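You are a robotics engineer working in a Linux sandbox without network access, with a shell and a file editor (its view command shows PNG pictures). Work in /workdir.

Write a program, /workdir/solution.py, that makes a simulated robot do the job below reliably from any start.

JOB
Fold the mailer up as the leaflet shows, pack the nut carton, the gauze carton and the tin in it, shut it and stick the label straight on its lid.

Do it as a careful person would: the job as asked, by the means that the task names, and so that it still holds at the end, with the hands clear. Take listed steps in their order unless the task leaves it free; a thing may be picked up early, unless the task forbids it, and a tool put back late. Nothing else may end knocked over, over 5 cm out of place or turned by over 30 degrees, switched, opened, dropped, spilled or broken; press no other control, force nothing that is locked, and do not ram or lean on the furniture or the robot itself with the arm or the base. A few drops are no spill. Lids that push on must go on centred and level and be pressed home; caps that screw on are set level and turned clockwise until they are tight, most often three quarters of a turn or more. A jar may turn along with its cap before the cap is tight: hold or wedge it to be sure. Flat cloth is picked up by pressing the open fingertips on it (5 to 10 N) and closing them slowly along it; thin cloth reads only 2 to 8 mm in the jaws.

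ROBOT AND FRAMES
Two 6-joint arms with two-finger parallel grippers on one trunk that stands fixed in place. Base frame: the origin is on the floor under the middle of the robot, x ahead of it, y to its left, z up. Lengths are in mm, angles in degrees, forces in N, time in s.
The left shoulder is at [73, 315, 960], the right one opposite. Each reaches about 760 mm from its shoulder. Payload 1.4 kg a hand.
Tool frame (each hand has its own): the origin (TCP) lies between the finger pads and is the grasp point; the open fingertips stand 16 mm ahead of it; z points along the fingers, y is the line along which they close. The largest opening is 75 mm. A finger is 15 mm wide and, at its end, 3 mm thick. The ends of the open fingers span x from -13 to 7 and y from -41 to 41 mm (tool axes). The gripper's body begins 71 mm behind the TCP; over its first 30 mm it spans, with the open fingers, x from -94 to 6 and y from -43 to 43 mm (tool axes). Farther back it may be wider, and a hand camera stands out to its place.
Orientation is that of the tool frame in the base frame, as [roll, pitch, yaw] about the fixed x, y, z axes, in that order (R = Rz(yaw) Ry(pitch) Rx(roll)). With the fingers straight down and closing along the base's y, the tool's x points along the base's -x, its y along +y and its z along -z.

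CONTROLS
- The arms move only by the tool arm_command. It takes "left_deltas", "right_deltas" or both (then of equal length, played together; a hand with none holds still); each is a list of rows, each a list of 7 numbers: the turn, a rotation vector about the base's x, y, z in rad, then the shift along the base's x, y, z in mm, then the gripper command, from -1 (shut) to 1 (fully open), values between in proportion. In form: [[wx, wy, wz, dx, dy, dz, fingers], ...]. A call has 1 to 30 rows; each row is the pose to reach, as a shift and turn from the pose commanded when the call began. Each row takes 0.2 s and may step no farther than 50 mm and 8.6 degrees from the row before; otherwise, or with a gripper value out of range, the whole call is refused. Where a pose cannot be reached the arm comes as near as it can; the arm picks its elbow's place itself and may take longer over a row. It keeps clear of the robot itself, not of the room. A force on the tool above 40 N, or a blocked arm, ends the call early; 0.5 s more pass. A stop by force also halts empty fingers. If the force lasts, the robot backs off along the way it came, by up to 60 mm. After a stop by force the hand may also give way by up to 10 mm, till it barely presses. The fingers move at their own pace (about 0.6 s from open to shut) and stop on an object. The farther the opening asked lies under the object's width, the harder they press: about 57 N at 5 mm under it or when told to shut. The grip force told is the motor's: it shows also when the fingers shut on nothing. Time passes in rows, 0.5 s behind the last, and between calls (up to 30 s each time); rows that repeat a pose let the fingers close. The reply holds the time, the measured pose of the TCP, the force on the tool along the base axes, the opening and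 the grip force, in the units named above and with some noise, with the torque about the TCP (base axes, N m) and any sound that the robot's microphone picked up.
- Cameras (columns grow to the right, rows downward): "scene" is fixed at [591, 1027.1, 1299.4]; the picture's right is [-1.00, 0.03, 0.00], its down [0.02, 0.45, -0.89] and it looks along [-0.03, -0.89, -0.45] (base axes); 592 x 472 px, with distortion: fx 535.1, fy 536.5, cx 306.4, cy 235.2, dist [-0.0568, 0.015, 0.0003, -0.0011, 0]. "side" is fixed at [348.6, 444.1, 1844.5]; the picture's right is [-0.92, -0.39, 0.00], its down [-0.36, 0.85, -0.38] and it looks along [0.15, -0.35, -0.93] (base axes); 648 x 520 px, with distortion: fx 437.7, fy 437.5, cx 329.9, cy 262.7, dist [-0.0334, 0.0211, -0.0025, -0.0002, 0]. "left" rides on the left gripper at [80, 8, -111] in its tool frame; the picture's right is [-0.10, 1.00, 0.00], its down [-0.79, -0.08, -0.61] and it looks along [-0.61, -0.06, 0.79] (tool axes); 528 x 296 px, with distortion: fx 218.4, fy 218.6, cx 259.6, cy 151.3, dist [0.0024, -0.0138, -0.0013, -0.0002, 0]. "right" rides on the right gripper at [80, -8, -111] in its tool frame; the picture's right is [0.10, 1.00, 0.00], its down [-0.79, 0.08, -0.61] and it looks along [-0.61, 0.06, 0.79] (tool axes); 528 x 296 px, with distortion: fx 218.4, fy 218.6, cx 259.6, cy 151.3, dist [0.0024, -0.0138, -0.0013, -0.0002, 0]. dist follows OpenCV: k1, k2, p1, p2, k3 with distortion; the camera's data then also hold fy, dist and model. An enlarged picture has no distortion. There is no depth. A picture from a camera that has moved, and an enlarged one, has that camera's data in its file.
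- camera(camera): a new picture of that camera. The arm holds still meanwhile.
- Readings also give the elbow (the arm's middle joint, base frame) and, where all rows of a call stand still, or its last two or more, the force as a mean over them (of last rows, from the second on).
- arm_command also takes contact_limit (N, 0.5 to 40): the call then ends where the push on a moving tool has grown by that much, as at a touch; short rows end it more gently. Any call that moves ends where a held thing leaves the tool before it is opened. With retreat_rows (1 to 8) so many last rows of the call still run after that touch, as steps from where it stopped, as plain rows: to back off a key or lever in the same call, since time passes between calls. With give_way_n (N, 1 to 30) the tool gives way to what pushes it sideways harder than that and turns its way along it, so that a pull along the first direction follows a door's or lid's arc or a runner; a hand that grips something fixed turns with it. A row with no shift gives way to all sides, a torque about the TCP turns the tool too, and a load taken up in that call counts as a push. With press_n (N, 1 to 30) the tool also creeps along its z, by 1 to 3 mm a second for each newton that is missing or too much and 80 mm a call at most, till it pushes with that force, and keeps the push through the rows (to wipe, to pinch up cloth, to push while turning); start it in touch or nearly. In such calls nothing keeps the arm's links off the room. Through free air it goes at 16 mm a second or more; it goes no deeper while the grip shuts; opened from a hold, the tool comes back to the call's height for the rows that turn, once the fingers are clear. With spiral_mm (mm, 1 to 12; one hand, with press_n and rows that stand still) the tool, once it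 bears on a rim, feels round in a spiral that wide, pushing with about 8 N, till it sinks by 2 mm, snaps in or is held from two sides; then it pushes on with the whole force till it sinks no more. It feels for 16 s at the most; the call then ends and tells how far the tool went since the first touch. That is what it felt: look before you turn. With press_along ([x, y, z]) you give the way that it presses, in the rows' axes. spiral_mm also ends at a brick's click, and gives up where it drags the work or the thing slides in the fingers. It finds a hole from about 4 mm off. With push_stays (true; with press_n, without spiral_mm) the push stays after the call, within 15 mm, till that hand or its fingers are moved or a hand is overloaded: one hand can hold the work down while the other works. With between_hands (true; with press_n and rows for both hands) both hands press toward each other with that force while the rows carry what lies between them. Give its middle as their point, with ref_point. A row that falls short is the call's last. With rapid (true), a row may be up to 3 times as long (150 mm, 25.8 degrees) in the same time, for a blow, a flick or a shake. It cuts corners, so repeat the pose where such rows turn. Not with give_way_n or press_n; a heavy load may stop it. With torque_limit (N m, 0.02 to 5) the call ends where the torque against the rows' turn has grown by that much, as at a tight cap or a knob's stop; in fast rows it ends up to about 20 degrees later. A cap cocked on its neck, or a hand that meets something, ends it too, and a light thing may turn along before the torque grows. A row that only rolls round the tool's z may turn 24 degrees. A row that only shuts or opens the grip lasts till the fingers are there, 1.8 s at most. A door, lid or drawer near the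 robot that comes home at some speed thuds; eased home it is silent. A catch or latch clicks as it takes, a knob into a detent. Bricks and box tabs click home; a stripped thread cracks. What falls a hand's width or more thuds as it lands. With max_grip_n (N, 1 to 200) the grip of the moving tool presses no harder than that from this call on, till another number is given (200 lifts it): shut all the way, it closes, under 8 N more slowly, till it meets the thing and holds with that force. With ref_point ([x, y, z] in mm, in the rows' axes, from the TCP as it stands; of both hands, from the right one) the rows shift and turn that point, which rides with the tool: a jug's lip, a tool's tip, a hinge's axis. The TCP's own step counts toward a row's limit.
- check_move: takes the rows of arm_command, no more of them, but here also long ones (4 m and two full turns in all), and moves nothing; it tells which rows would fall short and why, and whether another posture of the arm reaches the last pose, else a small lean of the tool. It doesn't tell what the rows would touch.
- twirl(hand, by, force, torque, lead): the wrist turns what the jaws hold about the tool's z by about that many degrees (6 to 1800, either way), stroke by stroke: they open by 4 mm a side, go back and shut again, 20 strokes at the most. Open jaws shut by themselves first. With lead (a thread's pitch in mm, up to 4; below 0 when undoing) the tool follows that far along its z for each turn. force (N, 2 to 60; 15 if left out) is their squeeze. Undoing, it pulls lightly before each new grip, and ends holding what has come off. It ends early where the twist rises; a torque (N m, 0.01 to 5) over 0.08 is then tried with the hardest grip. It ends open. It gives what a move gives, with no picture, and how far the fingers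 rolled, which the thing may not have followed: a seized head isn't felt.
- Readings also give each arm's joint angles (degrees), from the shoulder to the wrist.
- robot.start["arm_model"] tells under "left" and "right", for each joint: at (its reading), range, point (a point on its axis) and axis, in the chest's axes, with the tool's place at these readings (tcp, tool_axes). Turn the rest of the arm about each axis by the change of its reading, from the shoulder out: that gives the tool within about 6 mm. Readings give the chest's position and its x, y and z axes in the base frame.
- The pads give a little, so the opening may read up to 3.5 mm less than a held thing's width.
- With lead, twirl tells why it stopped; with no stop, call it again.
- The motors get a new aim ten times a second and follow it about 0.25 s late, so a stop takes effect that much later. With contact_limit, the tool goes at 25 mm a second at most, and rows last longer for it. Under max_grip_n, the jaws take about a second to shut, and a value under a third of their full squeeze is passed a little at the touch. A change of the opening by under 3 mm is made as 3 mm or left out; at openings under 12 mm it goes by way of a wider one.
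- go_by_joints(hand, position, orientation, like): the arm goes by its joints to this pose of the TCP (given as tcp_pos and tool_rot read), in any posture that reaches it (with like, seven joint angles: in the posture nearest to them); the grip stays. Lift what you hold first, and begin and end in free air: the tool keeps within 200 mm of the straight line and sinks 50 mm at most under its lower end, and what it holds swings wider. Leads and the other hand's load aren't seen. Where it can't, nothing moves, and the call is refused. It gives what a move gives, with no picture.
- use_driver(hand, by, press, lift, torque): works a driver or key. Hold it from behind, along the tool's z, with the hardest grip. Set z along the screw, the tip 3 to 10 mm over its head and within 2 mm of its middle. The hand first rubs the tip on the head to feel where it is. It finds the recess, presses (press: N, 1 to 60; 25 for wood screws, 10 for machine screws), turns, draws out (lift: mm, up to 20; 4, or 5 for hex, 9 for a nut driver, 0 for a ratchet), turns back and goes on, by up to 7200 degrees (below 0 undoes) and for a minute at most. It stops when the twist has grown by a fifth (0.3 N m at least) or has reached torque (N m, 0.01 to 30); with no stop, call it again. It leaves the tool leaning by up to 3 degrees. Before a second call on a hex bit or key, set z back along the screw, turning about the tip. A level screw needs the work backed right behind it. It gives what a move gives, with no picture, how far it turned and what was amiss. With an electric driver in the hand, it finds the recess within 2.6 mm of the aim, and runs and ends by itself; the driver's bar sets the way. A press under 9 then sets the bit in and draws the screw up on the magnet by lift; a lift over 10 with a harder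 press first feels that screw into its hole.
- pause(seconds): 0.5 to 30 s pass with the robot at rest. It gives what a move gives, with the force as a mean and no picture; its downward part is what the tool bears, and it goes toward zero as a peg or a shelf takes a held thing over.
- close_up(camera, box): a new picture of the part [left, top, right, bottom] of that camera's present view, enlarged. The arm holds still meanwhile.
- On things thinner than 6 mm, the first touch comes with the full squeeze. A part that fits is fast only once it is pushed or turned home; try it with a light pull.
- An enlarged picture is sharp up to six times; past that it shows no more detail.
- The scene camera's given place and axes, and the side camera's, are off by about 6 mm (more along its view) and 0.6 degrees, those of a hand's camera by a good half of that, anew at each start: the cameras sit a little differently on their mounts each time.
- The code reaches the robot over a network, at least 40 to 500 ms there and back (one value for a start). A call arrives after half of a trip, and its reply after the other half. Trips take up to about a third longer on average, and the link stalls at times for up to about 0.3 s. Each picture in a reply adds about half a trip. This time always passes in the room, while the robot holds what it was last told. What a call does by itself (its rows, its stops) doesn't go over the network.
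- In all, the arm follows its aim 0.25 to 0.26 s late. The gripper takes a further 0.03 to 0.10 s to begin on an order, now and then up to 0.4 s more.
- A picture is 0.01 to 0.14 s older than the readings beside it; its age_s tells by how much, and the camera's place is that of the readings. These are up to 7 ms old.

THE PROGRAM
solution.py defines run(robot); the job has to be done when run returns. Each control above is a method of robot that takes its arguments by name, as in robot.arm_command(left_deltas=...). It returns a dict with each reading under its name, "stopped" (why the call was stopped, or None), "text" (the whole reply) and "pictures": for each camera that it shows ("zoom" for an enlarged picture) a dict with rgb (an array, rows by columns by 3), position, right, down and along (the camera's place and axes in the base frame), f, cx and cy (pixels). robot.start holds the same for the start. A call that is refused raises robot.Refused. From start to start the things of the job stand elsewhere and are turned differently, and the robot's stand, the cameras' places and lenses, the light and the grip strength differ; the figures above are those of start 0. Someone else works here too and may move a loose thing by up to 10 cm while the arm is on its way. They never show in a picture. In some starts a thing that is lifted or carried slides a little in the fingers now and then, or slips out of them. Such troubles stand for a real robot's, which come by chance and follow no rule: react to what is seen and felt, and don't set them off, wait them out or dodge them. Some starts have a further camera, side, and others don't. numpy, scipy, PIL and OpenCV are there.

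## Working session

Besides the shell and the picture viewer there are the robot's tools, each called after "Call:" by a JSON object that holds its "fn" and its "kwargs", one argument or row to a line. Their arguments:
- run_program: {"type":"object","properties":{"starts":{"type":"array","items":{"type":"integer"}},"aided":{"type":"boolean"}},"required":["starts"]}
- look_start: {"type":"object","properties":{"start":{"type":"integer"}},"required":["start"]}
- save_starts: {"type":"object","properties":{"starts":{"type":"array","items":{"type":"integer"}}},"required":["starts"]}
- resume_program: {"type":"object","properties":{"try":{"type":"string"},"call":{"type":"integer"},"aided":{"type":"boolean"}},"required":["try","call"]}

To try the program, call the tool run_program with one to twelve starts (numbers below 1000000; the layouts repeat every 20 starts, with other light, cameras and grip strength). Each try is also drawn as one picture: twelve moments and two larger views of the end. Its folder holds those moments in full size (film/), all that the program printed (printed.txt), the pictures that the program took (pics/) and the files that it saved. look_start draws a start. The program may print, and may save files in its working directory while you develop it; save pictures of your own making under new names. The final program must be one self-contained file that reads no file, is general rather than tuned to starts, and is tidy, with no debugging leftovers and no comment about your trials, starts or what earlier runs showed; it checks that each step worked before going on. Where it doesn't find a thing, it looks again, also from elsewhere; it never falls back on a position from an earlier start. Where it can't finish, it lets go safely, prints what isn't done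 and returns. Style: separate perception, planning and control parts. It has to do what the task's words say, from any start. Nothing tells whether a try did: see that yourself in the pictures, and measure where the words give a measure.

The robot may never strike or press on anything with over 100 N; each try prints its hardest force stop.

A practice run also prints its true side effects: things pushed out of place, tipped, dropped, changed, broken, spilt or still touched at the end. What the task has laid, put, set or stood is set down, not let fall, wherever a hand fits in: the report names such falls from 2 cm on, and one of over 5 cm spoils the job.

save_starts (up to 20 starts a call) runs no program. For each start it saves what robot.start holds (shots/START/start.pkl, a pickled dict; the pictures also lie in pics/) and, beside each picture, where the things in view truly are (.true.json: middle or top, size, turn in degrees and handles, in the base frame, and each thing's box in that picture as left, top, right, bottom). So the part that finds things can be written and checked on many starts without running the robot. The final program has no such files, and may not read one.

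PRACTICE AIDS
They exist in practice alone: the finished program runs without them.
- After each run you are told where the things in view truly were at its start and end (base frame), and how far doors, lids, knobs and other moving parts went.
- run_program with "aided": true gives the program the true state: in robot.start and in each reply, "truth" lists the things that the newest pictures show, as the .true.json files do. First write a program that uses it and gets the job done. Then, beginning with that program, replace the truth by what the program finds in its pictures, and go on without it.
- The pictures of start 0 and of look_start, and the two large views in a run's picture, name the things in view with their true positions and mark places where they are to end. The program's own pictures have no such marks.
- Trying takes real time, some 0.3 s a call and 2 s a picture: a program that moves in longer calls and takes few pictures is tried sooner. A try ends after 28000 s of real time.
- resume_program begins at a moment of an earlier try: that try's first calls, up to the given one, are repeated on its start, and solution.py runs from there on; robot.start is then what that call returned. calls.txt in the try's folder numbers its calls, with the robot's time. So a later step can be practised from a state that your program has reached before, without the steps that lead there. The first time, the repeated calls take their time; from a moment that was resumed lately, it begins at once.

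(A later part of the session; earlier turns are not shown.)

```bash
cd /workdir && cat /tmp/s.py - > /tmp/e.py <<'E'
@guarded
def run(robot):
    w,r,j=setup(robot);G=w.ground[:3,:3]
    j.sweep('left','front','front',(-25,-123.9),(0,1),16,150,fan(facing(G@(0,.5,-1),G[:,1]),range(-24,37,12),range(-36,37,12),range(-84,85,14),(1,.3,.1)),[(0,40,22),(.3,60,22),(.6,78,22)])
    j.look();r.snap();r.checkpoint('front')
    G=w.ground[:3,:3]
    j.sweep('left','back','tuck',(-71.9,255),(1,0),16,146,fan(facing(G@(1,.3,-.7),G[:,1]),range(-36,37,12),range(-36,37,12),range(-84,85,14),(.3,.3,.03)),[(0,150,0),(.3,195,0)])
    j.look();r.snap();r.checkpoint('back')
E
./mk.sh 037 started < /tmp/e.py && ./fk.sh | cut -c1-200 | tail -5
```

```text
resume 037_start1 call ['126', '287.9'] 287.9
plan 1s work z [-0.   0.3 -1. ] x [-1. -0.  0.] -> [-0.   0.4 -0.9] [-1. -0.  0.] hold [57. 24.  5.] z [-0.6 -0.2 -0.7] x [ 0.6 -0.8 -0.3]
plan 2s work z [ 0.6  0.4 -0.7] x [ 0.8 -0.5  0.3] -> [ 0.8  0.  -0.6] [ 0.4 -0.7  0.6] hold [195.   4.   4.] z [-0.1  0.3 -1. ] x [-0.1 -1.  -0.2]
calls 23 sim 116.49999999999999 cpu 3.647305488586426
```

Call:
{"fn": "resume_program", "kwargs": {
  "try": "037_start1",
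  "call": 126,
  "aided": true
}}

```text
start 1: the program ran to its end; ended at 342 s after 16 calls; force stops 0; side effects: none; picture: runs/039_start1/film.png
truly, at the start (base frame, mm): mailer middle [404.0, -60.0, 741.0], turned -97.0 degrees; nut carton middle [609.0, 330.0, 758.0], turned 74.0 degrees; mailer inside top [408.0, -60.0, 743.0], turned -97.0 degrees; gauze carton middle [537.0, 351.0, 758.0], turned 74.0 degrees; tin middle [462.0, 372.0, 758.0], turned 74.0 degrees; label middle [484.0, -322.0, 815.0], turned -72.0 degrees; mailer right inner wall middle [379.0, -259.0, 741.0], turned to 0.0 degrees (shut 90.0, open 0.0); mailer right wall top middle [384.0, -222.0, 741.0], turned to 0.0 degrees (shut 90.0, open 0.0); label feeder middle [522.0, -309.0, 777.0], turned -72.0 degrees; mailer right outer wall middle [388.0, -183.0, 741.0], turned to -0.0 degrees (shut 90.0, open 0.0); mailer right front ear middle [303.0, -157.0, 741.0], turned to -0.0 degrees (shut 90.0, open 0.0); mailer right back ear middle [478.0, -179.0, 741.0], turned to 0.0 degrees (shut 90.0, open 0.0); order parts board middle [537.0, 351.0, 745.0], turned 74.0 degrees; mailer right lid wing middle [567.0, -184.0, 741.0], turned to 0.0 degrees (shut 90.0, open 0.0); mailer front wall middle [315.0, -49.0, 741.0], turned to 0.0 degrees (shut 90.0, open 0.0)
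truly, at the end (base frame, mm): mailer middle [400.0, -3.0, 763.0], turned -95.0 degrees; nut carton middle [609.0, 330.0, 758.0], turned 74.0 degrees; mailer inside top [404.0, -3.0, 763.0], turned -95.0 degrees; gauze carton middle [537.0, 351.0, 758.0], turned 74.0 degrees; tin middle [462.0, 372.0, 758.0], turned 74.0 degrees; label middle [484.0, -322.0, 815.0], turned -72.0 degrees; mailer right front ear middle [352.0, -108.0, 818.0], turned to -0.9 degrees (shut 90.0, open 0.0); mailer left front ear middle [369.0, 109.0, 818.0], turned to -0.9 degrees (shut 90.0, open 0.0); mailer front wall middle [361.0, 0.0, 819.0], turned to 83.9 degrees (shut 90.0, open 0.0); mailer right wall top middle [387.0, -165.0, 763.0], turned to 0.0 degrees (shut 90.0, open 0.0); mailer right inner wall middle [384.0, -203.0, 763.0], turned to -0.0 degrees (shut 90.0, open 0.0); mailer right outer wall middle [390.0, -126.0, 763.0], turned to 0.0 degrees (shut 90.0, open 0.0); mailer left wall top middle [413.0, 160.0, 763.0], turned to 0.1 degrees (shut 90.0, open 0.0); mailer left outer wall middle [410.0, 121.0, 763.0], turned to 0.0 degrees (shut 90.0, open 0.0); mailer left inner wall middle [416.0, 198.0, 764.0], turned to -0.0 degrees (shut 90.0, open 0.0); mailer right back ear middle [474.0, -118.0, 742.0], turned to 0.5 degrees (shut 90.0, open 0.0)
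truly, parts that move: mailer right inner wall turns from 90 (shut) to 0 (open) degrees: 0 at the start, 0 to 0 on the way, -0 at the end; mailer right wall top turns from 90 (shut) to 0 (open) degrees: 0 at the start, 0 to 0 on the way, 0 at the end; mailer right outer wall turns from 90 (shut) to 0 (open) degrees: -0 at the start, -0 to 0.3 on the way, 0 at the end; mailer right front ear turns from 90 (shut) to 0 (open) degrees: -0 at the start, -13.1 to -0 on the way, -0.9 at the end; mailer right back ear turns from 90 (shut) to 0 (open) degrees: 0 at the start, 0 to 0.5 on the way, 0.5 at the end; mailer right lid wing turns from 90 (shut) to 0 (open) degrees: 0 at the start, 0 to 0.8 on the way, 0.8 at the end; mailer front wall turns from 90 (shut) to 0 (open) degrees: 0 at the start, 0 to 141.4 on the way, 83.9 at the end; mailer left front ear turns from 90 (shut) to 0 (open) degrees: 0 at the start, -13.1 to 0 on the way, -0.9 at the end
plan 1s work z [-0.   0.3 -1. ] x [-1. -0.  0.] -> [-0.   0.4 -0.9] [-1. -0.  0.] hold [57. 24.  5.] z [-0.6 -0.2 -0.7] x [ 0.6 -0.8 -0.3]
sweep l[-24.7 -103.7 35.6] e[-0.3 3.5 1. ] F[2. 0. -2.] M[-1. -5. 1.] 1 0 F=44 B=23
sweep l[-25.2 -58.5 56.6] e[0.2 1.6 -0.3] F[-4. -6. 2.] M[-1. -4. 1.] 1 0 F=88 B=23
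sweep l[-24.7 -18.9 40.2] e[-0.3 0.3 0.9] F[-3. -5. 3.] M[-1. -4. 1.] -0 0 F=134 B=23
sweep l[-24.9 -14.6 35.2] e[-0.1 5.5 -4.8] F[-3. -9. 8.] M[-1. -4. 1.] -0 0 F=140 feR=-10 feL=-10 B=23
look ?B ?lid ?tuck ?beL ?wL ?wR M[-2. 1. 23.] -0 24 F=84 B=24 tuck=-2
   saw [400.3  -3.6 -94.8] tilt=22 F=85 B=22 feR=-2
  stage 0
  stage 0
  stage 0
EXC Failed('no room for both hands') [('run', 1467), ('sweep', 1325), ('pair', 1401), ('pair', 1280)]
```

View /workdir/runs/039_start1/mont0.jpg

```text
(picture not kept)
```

```bash
cd /workdir && python3 - <<'E'
s=open('src/plan.py').read()
s=s.replace("world.panels(**{crease: a})[panel]) for a, share in arc]","world.panels(tilt=0, **{crease: a})[panel]) for a, share in arc]")
s=s.replace("force * F[:3, 2], {crease: a})","force * F[:3, 2], {'tilt': 0, crease: a})")
s=s.replace("    rest, axis = max(now, 0.6 * angle), crease_line(world.panels(), crease)[1]\n","    rest = max(now, 0.6 * angle)\n")
s=s.replace("""        goals = [Goal(placed(R, p - 30 * R[:, 2], part), 0), Goal(placed(R, p + 6 * UP, part), 0),
                 Goal(placed(R, p - UP, part), 0)]
""","""        above = p + max(0, apply(rocked, (*spot, 0))[2] - TABLE) * UP
        goals = [Goal(placed(R, above - 30 * R[:, 2], part), 0), Goal(placed(R, above + 6 * UP, part), 0),
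                 Goal(placed(R, p - UP, part), 0, folds=states[0])]
""").replace("    inward = world.ground[:3, 0] * SIDE[hand]\n    turns","    inward, rocked = world.ground[:3, 0] * SIDE[hand], world.panels()['base']\n    turns")
open('src/plan.py','w').write(s)
s=open('src/job.py').read()
s=s.replace("""        self.hold(other, hold)
        self.travel(hand, work[0])
        for i in range(1, top""","""        self.hold(other, hold)
        self.world.expect('tilt', 0)
        self.travel(hand, work[0])
        for i in range(1, top""")
open('src/job.py','w').write(s)
E
cat /tmp/s.py - > /tmp/e.py <<'E'
@guarded
def run(robot):
    w,r,j=setup(robot);G=w.ground[:3,:3]
    W=r.wait
    def wait(t): W(t);r.snap(at=(0,0,90))
    r.wait=wait
    j.sweep('left','back','tuck',(-71.9,255),(1,0),16,148,fan(facing(G@(1,.3,-.7),G[:,1]),range(-36,37,12),range(-36,37,12),range(-84,85,14),(.3,.3,.03)),[(0,150,0),(.3,195,0)])
    del r.wait
    j.look();r.snap(at=(0,0,90));r.checkpoint('back')
E
./mk.sh 039 front < /tmp/e.py && ./fk.sh | cut -c1-200 | tail -5
```

```text
resume 039_start1 call ['142', '341.7'] 341.7
plan 2s work z [ 0.6  0.4 -0.7] x [ 0.8 -0.3  0.5] -> [ 0.8  0.  -0.6] [ 0.4 -0.7  0.6] hold [195.   4.   4.] z [-0.1  0.3 -1. ] x [-0.1 -1.  -0.2]
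calls 12 sim 67.10000000000001 cpu 2.244126319885254
```

Call:
{"fn": "resume_program", "kwargs": {
  "try": "039_start1",
  "call": 142,
  "aided": true
}}

```text
start 1: the program ran to its end; ended at 413 s after 18 calls; force stops 0; side effects: none; picture: runs/040_start1/film.png
truly, at the start (base frame, mm): mailer middle [404.0, -60.0, 741.0], turned -97.0 degrees; nut carton middle [609.0, 330.0, 758.0], turned 74.0 degrees; mailer inside top [408.0, -60.0, 743.0], turned -97.0 degrees; gauze carton middle [537.0, 351.0, 758.0], turned 74.0 degrees; tin middle [462.0, 372.0, 758.0], turned 74.0 degrees; label middle [484.0, -322.0, 815.0], turned -72.0 degrees; mailer right inner wall middle [379.0, -259.0, 741.0], turned to 0.0 degrees (shut 90.0, open 0.0); mailer right wall top middle [384.0, -222.0, 741.0], turned to 0.0 degrees (shut 90.0, open 0.0); label feeder middle [522.0, -309.0, 777.0], turned -72.0 degrees; mailer right outer wall middle [388.0, -183.0, 741.0], turned to -0.0 degrees (shut 90.0, open 0.0); mailer right front ear middle [303.0, -157.0, 741.0], turned to -0.0 degrees (shut 90.0, open 0.0); mailer right back ear middle [478.0, -179.0, 741.0], turned to 0.0 degrees (shut 90.0, open 0.0); order parts board middle [537.0, 351.0, 745.0], turned 74.0 degrees; mailer right lid wing middle [567.0, -184.0, 741.0], turned to 0.0 degrees (shut 90.0, open 0.0); mailer front wall middle [315.0, -49.0, 741.0], turned to 0.0 degrees (shut 90.0, open 0.0)
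truly, at the end (base frame, mm): mailer middle [399.0, -3.0, 762.0], turned -94.0 degrees; nut carton middle [609.0, 330.0, 758.0], turned 74.0 degrees; mailer inside top [404.0, -3.0, 762.0], turned -94.0 degrees; gauze carton middle [537.0, 351.0, 758.0], turned 74.0 degrees; tin middle [462.0, 372.0, 758.0], turned 74.0 degrees; label middle [484.0, -322.0, 815.0], turned -72.0 degrees; mailer right front ear middle [350.0, -108.0, 815.0], turned to -0.8 degrees (shut 90.0, open 0.0); mailer left front ear middle [367.0, 109.0, 815.0], turned to -0.8 degrees (shut 90.0, open 0.0); mailer front wall middle [359.0, 0.0, 816.0], turned to 83.9 degrees (shut 90.0, open 0.0); mailer right wall top middle [387.0, -165.0, 762.0], turned to -0.2 degrees (shut 90.0, open 0.0); mailer right inner wall middle [384.0, -203.0, 762.0], turned to 0.2 degrees (shut 90.0, open 0.0); mailer right outer wall middle [390.0, -126.0, 762.0], turned to 0.0 degrees (shut 90.0, open 0.0); mailer left wall top middle [412.0, 160.0, 762.0], turned to -0.1 degrees (shut 90.0, open 0.0); mailer left outer wall middle [409.0, 121.0, 762.0], turned to 0.2 degrees (shut 90.0, open 0.0); mailer left inner wall middle [415.0, 198.0, 762.0], turned to -0.1 degrees (shut 90.0, open 0.0); mailer right back ear middle [475.0, -118.0, 742.0], turned to 0.5 degrees (shut 90.0, open 0.0)
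truly, parts that move: mailer right inner wall turns from 90 (shut) to 0 (open) degrees: 0 at the start, 0 to 0.2 on the way, 0.2 at the end; mailer right wall top turns from 90 (shut) to 0 (open) degrees: 0 at the start, -0.2 to 0 on the way, -0.2 at the end; mailer right outer wall turns from 90 (shut) to 0 (open) degrees: -0 at the start, -0 to 0.6 on the way, 0 at the end; mailer right front ear turns from 90 (shut) to 0 (open) degrees: -0 at the start, -13.1 to -0 on the way, -0.8 at the end; mailer right back ear turns from 90 (shut) to 0 (open) degrees: 0 at the start, 0 to 0.5 on the way, 0.5 at the end; mailer right lid wing turns from 90 (shut) to 0 (open) degrees: 0 at the start, 0 to 0.8 on the way, 0.7 at the end; mailer front wall turns from 90 (shut) to 0 (open) degrees: 0 at the start, 0 to 141.4 on the way, 83.9 at the end; mailer left front ear turns from 90 (shut) to 0 (open) degrees: 0 at the start, -13.1 to 0 on the way, -0.8 at the end
plan 1s work z [ 0.6  0.4 -0.7] x [ 0.8 -0.3  0.5] -> [ 0.8  0.  -0.6] [ 0.4 -0.7  0.6] hold [195.   4.   4.] z [-0.1  0.3 -1. ] x [-0.1 -1.  -0.2]
sweep l[-71. 227. 96.6] e[1.6 0.4 5.2] F[-1. 7. -2.] M[-1. -5. 2.] 1 1 B=32
sweep l[-59.3 106.8 187.8] e[-1.5 2.1 1.7] F[-0. -1. 1.] M[-1. -5. 2.] 1 0
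sweep l[-59.3 -38.4 167.1] e[0.7 -0. 3.5] F[0. -3. 1.] M[-1. -5. 2.] 1 0 F=84
sweep l[-57.9 -115.9 108.5] e[1.8 1.6 1.2] F[-1. 2. -2.] M[-1. -5. 2.] 1 0 F=84
look ?B ?lid ?tuck ?beL ?wL ?wR M[-0. -1. 22.] 1 22 F=84 B=22
   saw [399.7  -3.5 -94.8] tilt=21 F=86 B=22
```

View /workdir/runs/040_start1/mont0.jpg

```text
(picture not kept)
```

```bash
cd /workdir && python3 - <<'E'
s=open('src/plan.py').read()
s=s.replace('''a force to push with, and the folds expected by then."""

    def __init__(self, pose, gap=None, push=(0, 0, 0), folds=None):
        self.pose, self.gap, self.push, self.folds = pose, gap, vec(*push), folds or {}''','''a force to push with, the folds expected by then and the
    panels that the fingers are meant to touch."""

    def __init__(self, pose, gap=None, push=(0, 0, 0), folds=None, touch=()):
        self.pose, self.gap, self.push, self.folds, self.touch = pose, gap, vec(*push), folds or {}, touch''')
a=s.index("    def mailer_cloud(");b=s.index("    def commanded(")
s=s[:a]+'''    def mailer_cloud(self, folds=None, panels=PANELS):
        frames = self.world.panels(**(folds or {}))
        cloud = np.vstack([np.zeros((0, 3))] + [apply(frames[name], PANEL_POINTS[name]) for name in panels])
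        return cloud[cloud[:, 2] > TABLE + 4]

'''+s[b:]
s=s.replace('''    def room(self, folds=None):
        return np.vstack([self.mailer_cloud(folds), *self.things.values()])''','''    def room(self, folds=None, without=()):
        return np.vstack([self.mailer_cloud(folds, [p for p in PANELS if p not in without]), *self.things.values()])''')
s=s.replace('''            key = tuple(goal.folds.items())
            if key not in rooms:
                rooms[key] = self.room(goal.folds)
            left = self.clearance(hand, q, goal.gap, rooms[key], arms)
''','''            key = (*goal.folds.items(), *goal.touch)
            if key not in rooms:
                rooms[key] = self.room(goal.folds, goal.touch), self.mailer_cloud(goal.folds, goal.touch)
            room, touched = rooms[key]
            touched = touched[(touched - goal.pose[:3, 3]) @ goal.pose[:3, 2] < -38]
            left = self.clearance(hand, q, goal.gap, np.vstack([room, touched]), arms)
''')
s=s.replace("FINGER_POINTS = np.vstack([filled(solid, 1.5) for solid in hand_solids('left', 0)[0:5:4]])","FINGER_POINTS = np.vstack([filled(hand_solids('left', 0)[k], 1.5) for k in (0, 1, 4, 5)])")
s=s.replace("def behind(F, panel, edge, inward, depth, R):","def behind(F, panel, edge, inward, depth, R):").replace("np.radians(58)","np.radians(43)")
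s=s.replace("{'tilt': 0, crease: a})","{'tilt': 0, crease: a}, (panel,))")
open('src/plan.py','w').write(s)
s=open('src/dev.py').read()
s=s.replace("rooms[key]=s.room(g.folds)","rooms[key]=s.room(g.folds,g.touch)").replace("key=str(g.folds)","key=str((g.folds,g.touch))");open('src/dev.py','w').write(s)
E
sed -i 's/(-71.9,255),(1,0),16/(-71.9,255),(1,0),32/; s/G@(1,.3,-.7)/G@(1,.3,-.4)/' /tmp/e.py; ./mk.sh 039 front < /tmp/e.py && ./fk.sh | cut -c1-200 | tail -5
```

```text
resume 039_start1 call ['142', '341.7'] 341.7
plan 1s work z [ 0.8  0.5 -0.3] x [ 0.4 -0.9 -0.3] -> [ 0.8  0.3 -0.5] [ 0.2 -1.  -0.2] hold [195.   4.   4.] z [-0.1  0.3 -1. ] x [-0.1 -1.  -0.2]
calls 12 sim 67.10000000000001 cpu 2.0437653064727783
```

Call:
{"fn": "resume_program", "kwargs": {
  "try": "039_start1",
  "call": 142,
  "aided": true
}}

```text
start 1: the program ran to its end; ended at 413 s after 18 calls; force stops 0; side effects: none; picture: runs/041_start1/film.png
truly, at the start (base frame, mm): mailer middle [404.0, -60.0, 741.0], turned -97.0 degrees; nut carton middle [609.0, 330.0, 758.0], turned 74.0 degrees; mailer inside top [408.0, -60.0, 743.0], turned -97.0 degrees; gauze carton middle [537.0, 351.0, 758.0], turned 74.0 degrees; tin middle [462.0, 372.0, 758.0], turned 74.0 degrees; label middle [484.0, -322.0, 815.0], turned -72.0 degrees; mailer right inner wall middle [379.0, -259.0, 741.0], turned to 0.0 degrees (shut 90.0, open 0.0); mailer right wall top middle [384.0, -222.0, 741.0], turned to 0.0 degrees (shut 90.0, open 0.0); label feeder middle [522.0, -309.0, 777.0], turned -72.0 degrees; mailer right outer wall middle [388.0, -183.0, 741.0], turned to -0.0 degrees (shut 90.0, open 0.0); mailer right front ear middle [303.0, -157.0, 741.0], turned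 to -0.0 degrees (shut 90.0, open 0.0); mailer right back ear middle [478.0, -179.0, 741.0], turned to 0.0 degrees (shut 90.0, open 0.0); order parts board middle [537.0, 351.0, 745.0], turned 74.0 degrees; mailer right lid wing middle [567.0, -184.0, 741.0], turned to 0.0 degrees (shut 90.0, open 0.0); mailer front wall middle [315.0, -49.0, 741.0], turned to 0.0 degrees (shut 90.0, open 0.0)
truly, at the end (base frame, mm): mailer middle [395.0, -3.0, 741.0], turned -94.0 degrees; nut carton middle [609.0, 330.0, 758.0], turned 74.0 degrees; mailer inside top [399.0, -3.0, 743.0], turned -94.0 degrees; gauze carton middle [537.0, 351.0, 758.0], turned 74.0 degrees; tin middle [462.0, 372.0, 758.0], turned 74.0 degrees; label middle [484.0, -322.0, 815.0], turned -72.0 degrees; mailer right lid wing middle [461.0, -111.0, 863.0], turned to 0.8 degrees (shut 90.0, open 0.0); mailer left lid wing middle [478.0, 95.0, 863.0], turned to 0.0 degrees (shut 90.0, open 0.0); mailer tuck flap middle [483.0, -9.0, 946.0], turned to 1.3 degrees (shut 90.0, open 0.0); mailer right front ear middle [328.0, -107.0, 775.0], turned to -0.8 degrees (shut 90.0, open 0.0); mailer left front ear middle [345.0, 111.0, 775.0], turned to -0.8 degrees (shut 90.0, open 0.0); mailer lid middle [470.0, -8.0, 863.0], turned to 1.3 degrees (shut 90.0, open 0.0); mailer right back ear middle [447.0, -116.0, 775.0], turned to -1.4 degrees (shut 90.0, open 0.0); mailer right wall top middle [382.0, -165.0, 742.0], turned to -0.2 degrees (shut 90.0, open 0.0); mailer right inner wall middle [379.0, -203.0, 742.0], turned to 0.2 degrees (shut 90.0, open 0.0); mailer right outer wall middle [385.0, -126.0, 742.0], turned to 0.0 degrees (shut 90.0, open 0.0)
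truly, parts that move: mailer right inner wall turns from 90 (shut) to 0 (open) degrees: 0 at the start, 0 to 1.1 on the way, 0.2 at the end; mailer right wall top turns from 90 (shut) to 0 (open) degrees: 0 at the start, -0.2 to 2.2 on the way, -0.2 at the end; mailer right outer wall turns from 90 (shut) to 0 (open) degrees: -0 at the start, -0 to 2.4 on the way, 0 at the end; mailer right front ear turns from 90 (shut) to 0 (open) degrees: -0 at the start, -0.9 to -0 on the way, -0.8 at the end; mailer right back ear turns from 90 (shut) to 0 (open) degrees: 0 at the start, -4.7 to 0.5 on the way, -1.4 at the end; mailer right lid wing turns from 90 (shut) to 0 (open) degrees: 0 at the start, 0 to 0.8 on the way, 0.8 at the end; mailer front wall turns from 90 (shut) to 0 (open) degrees: 0 at the start, 0 to 83.9 on the way, 83.9 at the end; mailer left front ear turns from 90 (shut) to 0 (open) degrees: -0.9 at the start, -0.9 to -0.8 on the way, -0.8 at the end
plan 1s work z [ 0.8  0.5 -0.3] x [ 0.4 -0.9 -0.3] -> [ 0.8  0.3 -0.5] [ 0.2 -1.  -0.2] hold [195.   4.   4.] z [-0.1  0.3 -1. ] x [-0.1 -1.  -0.2]
sweep l[-48.7 233. 87.5] e[2. -0.1 6.3] F[-0. 8. -3.] M[-0. -5. 3.] -0 1 B=31
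sweep l[-48.2 121.7 186.7] e[2.1 -1.1 3.1] F[-1. 6. -1.] M[-0. -5. 9.] -0 4 oR=2 lid=8
sweep l[-44.4 -32.2 181.1] e[2.9 -2.4 0.2] F[-2. 4. -1.] M[-0. -5. 14.] 1 6 tR=2 oR=2 beR=-2 lid=8
sweep l[-39.4 -107.2 112.7] e[-0.6 -7.4 -2.6] F[-1. -1. 2.] M[-0. -5. 2.] 1 0 beR=-3 lid=13 F=84
look ?F ?B ?beL ?oL ?tL ?iL M[-0. -5. 1.] 1 0 F=84 B=79
   saw [399.1  -4.4 -94.9] F=81 B=79 lid=2 beR=-2
```

View /workdir/runs/041_start1/mont0.jpg

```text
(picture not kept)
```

```bash
cd /workdir
cp /tmp/e.py exp_back.py
python3 - <<'E'
s=open('src/plan.py').read()
s=s.replace("arc = [(a, min(1, (a - now) / 35)) for a","arc = [(a, min(1, (a - now) / 35) + 1.8 * (now < 8 < a < 40)) for a")
s=s.replace("    lever = (edge + depth * unit(inward) - PANELS[crease][1]) @ PANELS[crease][2]","    lever = (edge + depth * unit(inward) - PANELS[crease][1]) @ PANELS[crease][2]")
open('src/plan.py','w').write(s)
E
cat /tmp/s.py - > /tmp/e.py <<'E'
@guarded
def run(robot):
    w,r,j=setup(robot);G=w.ground[:3,:3]
    for hand,t,k in (('left','L',-1),('right','R',1)):
        for ear,m in (('back_ear',1),('front_ear',-1)):
            T=fan(facing(G@(-.35*k,.3,-1),G[:,1]),range(-24,25,12),range(-36,37,12),range(-84,85,14),(.3,.3,.02))
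            j.sweep(hand,ear+t,ear+t,(121*k,113*m),(0,-m),40,162,T,[(0,10*k,0),(.3,-20*k,0),(.6,-50*k,0)])
        j.park(hand)
    j.look();r.snap(at=(0,0,90));r.checkpoint('ears')
E
./mk.sh 041 back < /tmp/e.py && ./fk.sh | cut -c1-200 | tail -8
```

```text
resume 041_start1 call ['160', '412.6'] 412.6
plan 10s work z [ 0.5  0.1 -0.9] x [ 0.6 -0.7  0.3] -> [ 0.3  0.5 -0.8] [ 1.  -0.2  0.2] hold [50.  4.  5.] z [-0.2  0.5 -0.8] x [-0.1 -0.9 -0.5]
plan 9s work z [ 0.3  0.3 -0.9] x [-0.9 -0.  -0.3] -> [ 0.7  0.1 -0.7] [-0.7  0.5 -0.6] hold [20.  4.  5.] z [-0.2  0.5 -0.8] x [-0.1 -0.9 -0.5]
EXC Failed('no room for both hands') [('run', 1472), ('sweep', 1329), ('pair', 1406), ('pair', 1284)]
calls 22 sim 95.39999999999999 cpu 30.37403440475464
```

```bash
cd /workdir && python3 - <<'E'
s=open('src/plan.py').read()
s=s.replace("raise Failed(f'no clear stroke for the {hand} hand')","raise Failed(f'the {hand} hand gets no farther than stage {max(rated)[0]} of its stroke')")
open('src/plan.py','w').write(s)
s=open('src/dev.py').read()
s=s.replace("""    except Failed:
        if isinstance(path,list):
            for i,st in enumerate(path):
                try: _why(s,hand,options,st,arms)
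                except Failed: print('  stage',i);break
""","""    except Failed as e:
        if isinstance(path,list):
            print('  ',e,len(path));k=int(str(e).split()[-4])
            for st in path[max(0,k-1):k+1]:
                A=inverse(s.world.ground)@_why(s,hand,options,st,arms)[1][0].pose;print('   alone z',A[:3,2],'x',A[:3,0],apply(A,TIP))
""");open('src/dev.py','w').write(s)
E
sed -i "s/(('left','L',-1),('right','R',1))/(('right','R',1),('left','L',-1))/" /tmp/e.py;./mk.sh 041 back < /tmp/e.py && ./fk.sh | cut -c1-200 | tail -12
```

```text
resume 041_start1 call ['160', '412.6'] 412.6
   the right hand gets no farther than stage 1 of its stroke 15
   alone z [-0.7 -0.1 -0.7] x [ 0.3 -0.9 -0.1] [164.2  93.7  68.5]
   alone z [-0.7  0.4 -0.6] x [-0.2 -0.9 -0.4] [124.4  65.4  27.7]
   the right hand gets no farther than stage 1 of its stroke 15
   alone z [-0.7 -0.1 -0.7] x [ 0.3 -0.9 -0.1] [164.2  93.7  68.5]
   alone z [-0.7  0.4 -0.6] x [-0.2 -0.9 -0.4] [124.4  65.4  27.7]
   the right hand gets no farther than stage 1 of its stroke 15
   alone z [-0.7 -0.1 -0.7] x [ 0.3 -0.9 -0.1] [164.2  93.7  68.5]
   alone z [-0.7  0.4 -0.6] x [-0.2 -0.9 -0.4] [124.4  65.4  27.7]
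EXC Failed('no room for both hands') [('run', 1472), ('sweep', 1329), ('pair', 1406), ('pair', 1284)]
calls 0 sim 0 cpu 5.313656330108643
```

```bash
cd /workdir && python3 - <<'E'
s=open('src/plan.py').read()
s=s.replace('''    along = F[:3, :3].T @ R[:, 2]
    slant = np.arctan2(-along[2], along[:2] @ unit(inward)) if along[2] < 0 else 0
''','''    slant = np.arcsin(max(0, -F[:3, 2] @ R[:, 2]))
''').replace("np.radians(43)","np.radians(40)")
open('src/plan.py','w').write(s)
E
cat > /tmp/f.py <<'E'
def feas(j,hand,T,stages,every=2):
    G=j.world.ground[:3,:3];rooms={}
    for i,st in list(enumerate(stages))[::every]:
        ok=[(j.planner.rate(hand,st(R),np.zeros((0,3)),rooms),G.T@R) for _,R in T];ok=sorted([o for o in ok if o[0]<9],key=lambda o:o[0])
        if not ok: print(i,'none');continue
        good=[o[1] for o in ok if o[0]<.3] or [ok[0][1]];Z=np.array([R[:,2] for R in good]);az=np.array([np.degrees(np.arctan2(R[1,0],R[0,0])) for R in good])
        print(i,len(ok),len(good),'z',Z.min(0)[:2],Z.max(0)[:2],'camaz',np.histogram(az,8,(-180,180))[0])
E
cat /tmp/s.py /tmp/f.py - > /tmp/g.py <<'E'
@guarded
def run(robot):
    w,r,j=setup(robot);G=w.ground[:3,:3]
    for hand,t,k in (('right','R',1),):
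        for ear,m in (('back_ear',1),):
            T=fan(facing(G@(-.45*k,.3,-1),G[:,1]),range(-36,37,12),range(-36,37,12),range(-84,85,14),(.3,.3,.02))
            feas(j,hand,*sweeping(w,ear+t,ear+t,(121*k,113*m),(0,-m),40,162,55,T),1)
E
./mk.sh 041 back < /tmp/g.py && ./fk.sh | cut -c1-200 | tail -22
```

```text
resume 041_start1 call ['160', '412.6'] 412.6
0 3 1 z [-0.7 -0.1] [-0.7 -0.1] camaz [0 0 1 0 0 0 0 0]
1 6 1 z [-0.7  0.4] [-0.7  0.4] camaz [0 1 0 0 0 0 0 0]
2 35 8 z [-0.5  0.6] [-0.1  0.8] camaz [3 3 2 0 0 0 0 0]
3 90 37 z [-0.5  0.4] [0.1 0.8] camaz [15  8  4  5  5  0  0  0]
4 120 62 z [-0.7  0.3] [0.1 0.8] camaz [19 16  7  8 10  2  0  0]
5 134 61 z [-0.7  0.2] [0.1 0.8] camaz [16 17  8  9 10  1  0  0]
6 130 67 z [-0.8  0.1] [0.3 0.8] camaz [14 25  8  7 11  2  0  0]
7 112 46 z [-0.7  0.1] [0.3 0.8] camaz [ 9 18  7  4  7  1  0  0]
8 104 37 z [-0.7  0.1] [0.3 0.8] camaz [ 3 14  8  6  5  1  0  0]
9 91 36 z [-0.7  0.1] [0.3 0.8] camaz [ 3  7  7  8 10  1  0  0]
10 63 17 z [-0.7  0.2] [0.3 0.8] camaz [0 2 3 5 7 0 0 0]
11 37 17 z [-0.7  0.4] [0.1 0.8] camaz [0 1 5 4 7 0 0 0]
12 81 20 z [-0.7  0.2] [0.2 0.8] camaz [1 2 3 6 8 0 0 0]
13 99 35 z [-0.7  0.1] [0.3 0.8] camaz [ 3 12  8  6  5  1  0  0]
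14 108 41 z [-0.7  0.2] [0.3 0.7] camaz [ 8 16  5  4  8  0  0  0]
calls 0 sim 0 cpu 15.77706265449524
```

```bash
cd /workdir && sed -i "s/(('right','R',1),('left','L',-1))/(('left','L',-1),)/; s/(0,-m),40,162/(0,-m),46,162/" /tmp/e.py; sed -i 's/for i in range(1, top + 1, 3):/for i in range(1, top + 1, 2):/; s/min(i + 3, top + 1)/min(i + 2, top + 1)/' src/job.py; ./mk.sh 041 back < /tmp/e.py && ./fk.sh | cut -c1-200 | tail -12
```

```text
resume 041_start1 call ['160', '412.6'] 412.6
   the left hand gets no farther than stage 11 of its stroke 15
   alone z [ 0.5  0.5 -0.7] x [ 0.8 -0.5  0.2] [-56.2  34.8  17.1]
  why left z [ 0.6  0.6 -0.5] x [ 0.7 -0.7  0. ] [joint,self,room,arms] [33.  5. -1.  5.] at [0 0 0 0] of 1 q [ 18.8  47.6 131.2 -52.4  62.8  74. ]
  why left z [ 0.4  0.6 -0.6] x [ 0.7 -0.7 -0.2] [joint,self,room,arms] [40. 20. -5. 10.] at [0 0 0 0] of 1 q [ 24.4  39.6 131.4 -40.1  77.9  61.8]
plan 13s work z [ 0.5  0.1 -0.9] x [ 0.6 -0.7  0.3] -> [ 0.3  0.5 -0.8] [ 1.  -0.2  0.2] hold [50.  4.  5.] z [-0.2  0.5 -0.8] x [-0.1 -0.9 -0.5]
plan 8s work z [ 0.3  0.3 -0.9] x [ 0.9 -0.2  0.3] -> [ 0.8  0.2 -0.5] [ 0.3 -1.   0. ] hold [-10.   4.   5.] z [-0.2  0.5 -0.8] x [-0.1 -0.9 -0.5]
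calls 27 sim 99.80000000000003 cpu 22.24935555458069
```

Call:
{"fn": "resume_program", "kwargs": {
  "try": "041_start1",
  "call": 160,
  "aided": true
}}

```text
start 1: the program ran to its end; ended at 535 s after 33 calls; force stops 0; side effects: none; picture: runs/042_start1/film.png
truly, at the start (base frame, mm): mailer middle [404.0, -60.0, 741.0], turned -97.0 degrees; nut carton middle [609.0, 330.0, 758.0], turned 74.0 degrees; mailer inside top [408.0, -60.0, 743.0], turned -97.0 degrees; gauze carton middle [537.0, 351.0, 758.0], turned 74.0 degrees; tin middle [462.0, 372.0, 758.0], turned 74.0 degrees; label middle [484.0, -322.0, 815.0], turned -72.0 degrees; mailer right inner wall middle [379.0, -259.0, 741.0], turned to 0.0 degrees (shut 90.0, open 0.0); mailer right wall top middle [384.0, -222.0, 741.0], turned to 0.0 degrees (shut 90.0, open 0.0); label feeder middle [522.0, -309.0, 777.0], turned -72.0 degrees; mailer right outer wall middle [388.0, -183.0, 741.0], turned to -0.0 degrees (shut 90.0, open 0.0); mailer right front ear middle [303.0, -157.0, 741.0], turned to -0.0 degrees (shut 90.0, open 0.0); mailer right back ear middle [478.0, -179.0, 741.0], turned to 0.0 degrees (shut 90.0, open 0.0); order parts board middle [537.0, 351.0, 745.0], turned 74.0 degrees; mailer right lid wing middle [567.0, -184.0, 741.0], turned to 0.0 degrees (shut 90.0, open 0.0); mailer front wall middle [315.0, -49.0, 741.0], turned to 0.0 degrees (shut 90.0, open 0.0)
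truly, at the end (base frame, mm): mailer middle [396.0, -1.0, 741.0], turned -94.0 degrees; nut carton middle [609.0, 330.0, 758.0], turned 74.0 degrees; mailer inside top [400.0, -1.0, 743.0], turned -94.0 degrees; gauze carton middle [537.0, 351.0, 758.0], turned 74.0 degrees; tin middle [462.0, 372.0, 758.0], turned 74.0 degrees; label middle [484.0, -322.0, 815.0], turned -72.0 degrees; mailer right lid wing middle [476.0, -110.0, 860.0], turned to 0.7 degrees (shut 90.0, open 0.0); mailer left lid wing middle [490.0, 96.0, 860.0], turned to 0.0 degrees (shut 90.0, open 0.0); mailer right front ear middle [326.0, -105.0, 774.0], turned to -0.8 degrees (shut 90.0, open 0.0); mailer left front ear middle [362.0, 82.0, 781.0], turned to 101.2 degrees (shut 90.0, open 0.0); mailer tuck flap middle [504.0, -9.0, 942.0], turned to 1.2 degrees (shut 90.0, open 0.0); mailer lid middle [483.0, -7.0, 860.0], turned to 0.8 degrees (shut 90.0, open 0.0); mailer right wall top middle [385.0, -164.0, 742.0], turned to -0.2 degrees (shut 90.0, open 0.0); mailer right back ear middle [453.0, -114.0, 774.0], turned to -1.3 degrees (shut 90.0, open 0.0); mailer right inner wall middle [382.0, -202.0, 742.0], turned to 0.2 degrees (shut 90.0, open 0.0); mailer left back ear middle [458.0, 102.0, 777.0], turned to 22.2 degrees (shut 90.0, open 0.0)
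truly, parts that move: mailer right inner wall turns from 90 (shut) to 0 (open) degrees: 0 at the start, 0 to 1.1 on the way, 0.2 at the end; mailer right wall top turns from 90 (shut) to 0 (open) degrees: 0 at the start, -0.2 to 2.2 on the way, -0.2 at the end; mailer right outer wall turns from 90 (shut) to 0 (open) degrees: -0 at the start, -0 to 2.4 on the way, 0 at the end; mailer right front ear turns from 90 (shut) to 0 (open) degrees: -0 at the start, -0.9 to -0 on the way, -0.8 at the end; mailer right back ear turns from 90 (shut) to 0 (open) degrees: 0 at the start, -4.7 to 0.5 on the way, -1.3 at the end; mailer right lid wing turns from 90 (shut) to 0 (open) degrees: 0 at the start, 0 to 0.8 on the way, 0.7 at the end; mailer front wall turns from 90 (shut) to 0 (open) degrees: 0 at the start, 0 to 93 on the way, 74.7 at the end; mailer left front ear turns from 90 (shut) to 0 (open) degrees: -0.9 at the start, -0.9 to 170 on the way, 101.2 at the end
   the left hand gets no farther than stage 11 of its stroke 15
   alone z [ 0.5  0.5 -0.7] x [ 0.8 -0.5  0.2] [-56.2  34.8  17.1]
  why left z [ 0.6  0.6 -0.5] x [ 0.7 -0.7  0. ] [joint,self,room,arms] [33.  5. -1.  5.] at [0 0 0 0] of 1 q [ 18.8  47.6 131.2 -52.4  62.8  74. ]
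  why left z [ 0.4  0.6 -0.6] x [ 0.7 -0.7 -0.2] [joint,self,room,arms] [40. 20. -5. 10.] at [0 0 0 0] of 1 q [ 24.4  39.6 131.4 -40.1  77.9  61.8]
plan 13s work z [ 0.5  0.1 -0.9] x [ 0.6 -0.7  0.3] -> [ 0.3  0.5 -0.8] [ 1.  -0.2  0.2] hold [50.  4.  5.] z [-0.2  0.5 -0.8] x [-0.1 -0.9 -0.5]
sweep l[-127.9 72.1 8. ] e[1.5 0.3 2.7] F[-1. 5. -2.] M[-2. -4. 1.] 1 0 F=84 B=79
sweep l[-120.2 18.5 6.9] e[-6.1 30.3 7.1] F[-4. 2. -2.] M[-2. -4. 1.] 1 0 beL=54 F=84 B=79
sweep l[-109.7 23.2 14.6] e[-3.5 8.1 1.8] F[-1. 3. -2.] M[-2. -4. 1.] 1 0 beL=25 F=84 B=74
sweep l[-91.9 21.2 19. ] e[-4.5 2.6 -2. ] F[-0. 2. -2.] M[-2. -4. 1.] 1 0 beL=25 F=84 B=74
sweep l[-72.1 31.8 24.5] e[-6.8 -7.9 -7.1] F[-1. -0. -2.] M[-2. -4. 1.] 1 0 beL=25 F=84 B=74
sweep l[-63.5 39.8 16.2] e[-0.8 -4.8 -1.5] F[-2. -2. 1.] M[-2. -4. 1.] 1 0 beL=25 B=74 F=84
sweep l[-58.5 50.8 17.3] e[0.8 -8.3 -3.7] F[-3. -3. 1.] M[-2. -4. 1.] 1 0 beL=22 B=74 F=84
plan 9s work z [ 0.3  0.3 -0.9] x [ 0.9 -0.2  0.3] -> [ 0.8  0.2 -0.5] [ 0.3 -1.   0. ] hold [-10.   4.   5.] z [-0.2  0.5 -0.8] x [-0.1 -0.9 -0.5]
sweep l[-120.5 -64.4 11.6] e[-1. -1.4 0.6] F[0. -3. 2.] M[-3. -3. 1.] 1 0 F=84 B=74 beL=22
sweep l[-120. -27.1 21.2] e[-6.1 -14.2 -7.8] F[0. -5. 2.] M[-3. -3. 1.] 1 0 feL=45 F=90 B=74 beL=22
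sweep l[-114.7 -23.1 16.8] e[0.3 -4.3 -1.2] F[-3. -4. 2.] M[-3. -3. 1.] 1 0 feL=56 F=93 B=74 beL=22
sweep l[-96.2 -18.3 16.9] e[-0.8 -2. -0. ] F[-3. -3. 1.] M[-3. -3. 1.] 1 0 feL=88 F=85 B=74 beL=22
sweep l[-77.4 -20.1 17.4] e[-0.7 -0.4 0.2] F[-2. -2. 1.] M[-3. -3. 1.] 1 0 feL=119 F=80 B=74 beL=22
sweep l[-60.7 -30. 12. ] e[-0. 1.8 3.4] F[-0. -1. 3.] M[-3. -3. 1.] 1 0 feL=154 F=78 B=74 beL=22
sweep l[-54.2 -40.2 11.7] e[0.5 2.4 3.3] F[-2. -2. 2.] M[-3. -3. 1.] 1 0 feL=170 F=75 B=74 beL=22
look ?F ?B ?oL ?tL ?iL ?oR M[-3. -3. 1.] 1 0 F=75 B=74 feL=101 beL=22
   saw [401.   -3.  -94.5] F=74 B=74 lid=3 feL=101 beL=23 beR=-2
```

View /workdir/runs/042_start1/mont0.jpg

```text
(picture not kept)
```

```bash
cd /workdir && sed -i 's/ + 1.8 \* (now < 8 < a < 40))/)/' src/plan.py && sed -i 's/BREAKING, BENDING = 2.6, 0.85/BENDING = 0.7/' src/job.py && cat /tmp/s.py /tmp/f.py - > /tmp/g.py <<'E'
@guarded
def run(robot):
    w,r,j=setup(robot);G=w.ground[:3,:3];del j.planner.things['feeder']
    for hand,t,k in (('right','R',1),):
        for ear,m in (('back_ear',1),):
            T=fan(facing(G@(-.45*k,.3,-1),G[:,1]),range(-36,37,12),range(-36,37,12),range(-84,85,14),(.3,.3,.02))
            feas(j,hand,T,sweeping(w,ear+t,ear+t,(119*k,113*m),(0,-m),40,162,45,T)[1][:3],1)
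E
./mk.sh 041 back < /tmp/g.py && ./fk.sh | cut -c1-200 | tail -22
python3 - <<'E'
import json,glob,numpy as np
for s in range(20):
    T={}
    for f in glob.glob(f'shots/{s}/pics/*.true.json'):
        d=json.load(open(f))
        for t in (d if isinstance(d,list) else d['things']): T[t['name']]=t
    g=lambda n:(lambda t:[int(v) for v in (t.get('centre') or t.get('middle'))[:2]]+[int(t.get('yaw',t.get('turn',0)))])(T[n])
    print(s,g('mailer'),g('label feeder'),g('order parts board'))
E
```

```text
resume 041_start1 call ['160', '412.6'] 412.6
0 54 22 z [-0.9 -0.2] [-0.4  0.4] camaz [ 2 13  7  0  0  0  0  0]
1 85 48 z [-0.9 -0.4] [-0.4  0.6] camaz [15 22  8  0  0  2  0  1]
2 107 60 z [-0.9 -0.4] [-0.1  0.8] camaz [21 25  5  0  6  2  0  1]
calls 0 sim 0 cpu 2.581305980682373Traceback (most recent call last):
  File "<stdin>", line 8, in <module>
  File "<stdin>", line 7, in <lambda>
KeyError: 'label feeder'
```

```bash
cd /workdir && python3 - <<'E'
import json,glob,numpy as np,pickle
out={}
for s in range(20):
    T={}
    for f in glob.glob(f'shots/{s}/pics/*.true.json'):
        d=json.load(open(f))
        for t in (d if isinstance(d,list) else d['things']): T[t['name']]=t
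    out[s]=T
    g=lambda n:(lambda t:[int(v) for v in t['centre'][:2]]+[int(t['yaw'])])(T[n]) if n in T else None
    print(s,g('mailer'),g('label'),g('order parts board') or g('gauze carton'))
pickle.dump(out,open('truths.pkl','wb'))
E
cat lay.py | head -20
```

```text
0 [549, 41, 35] [517, -347, -104] [502, 432, -121]
1 [404, -60, -97] [484, -322, -72] [537, 351, 74]
2 [486, 130, -148] [459, -263, -83] [380, 435, 98]
3 [461, -60, 45] [356, -349, -82] [501, 243, -97]
4 [437, 9, -127] [474, -348, -73] [579, 309, -118]
5 [475, 38, -50] [441, -374, -102] [438, 377, 71]
6 [453, -60, -71] [483, -370, -104] [379, 271, 80]
7 [482, 84, -152] [470, -345, -87] [497, 365, -89]
8 [471, 37, -31] [523, -256, -121] [481, 460, 39]
9 [467, -21, -86] [480, -454, -62] [516, 288, 78]
10 [449, 13, -106] [483, -355, -129] [398, 367, 101]
11 [411, -93, -149] [358, -480, -117] [489, 272, 43]
12 [471, -101, -122] [538, -447, -94] [561, 276, 42]
13 [458, 24, -61] [426, -348, -91] [436, 408, 112]
14 [462, -72, -140] [443, -372, -105] [441, 366, -70]
15 [458, 84, -129] [460, -288, -68] [467, 404, -70]
16 [486, 11, -138] [506, -354, -57] [432, 378, -18]
17 [423, -54, -66] [451, -392, -128] [586, 334, -170]
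18 [438, 23, -60] [432, -306, -127] [557, 371, -87]
19 [398, 65, -92] [437, -221, -116] [376, 371, 88]
import json,pickle,glob,numpy as np,cv2
ims=[];ims2=[]
for s in range(20):
    st=pickle.load(open(f'shots/{s}/start.pkl','rb'))
    T={}
    for f in glob.glob(f'shots/{s}/pics/*.true.json'):
        for t in json.load(open(f))['things']: T[t['name']]=t
    print(s,list(st['pictures']), 'chest',st['chest position'],'L',st['left_tcp_pos'],'R',st['right_tcp_pos'], 'scene',st['pictures']['scene']['position'],st['pictures']['scene']['rgb'].shape,'side',st['pictures']['side']['position'])
    for n in ['mailer','label','nut carton','gauze carton','tin','order parts board']:
        t=T.get(n)
        if t: print('    ',n,t['centre'],t['size'],t['yaw'])
    print('    ',[n for n in T if not n.startswith('mailer')], len(T))
    ims.append(cv2.resize(st['pictures']['scene']['rgb'],(400,320)))
    ims2.append(cv2.resize(st['pictures']['side']['rgb'],(400,320)))
for n,I in (('a',ims),('b',ims2)):
    cv2.imwrite(f'/tmp/{n}.png',np.vstack([np.hstack(I[i*5:i*5+5]) for i in range(4)])[...,::-1])
```

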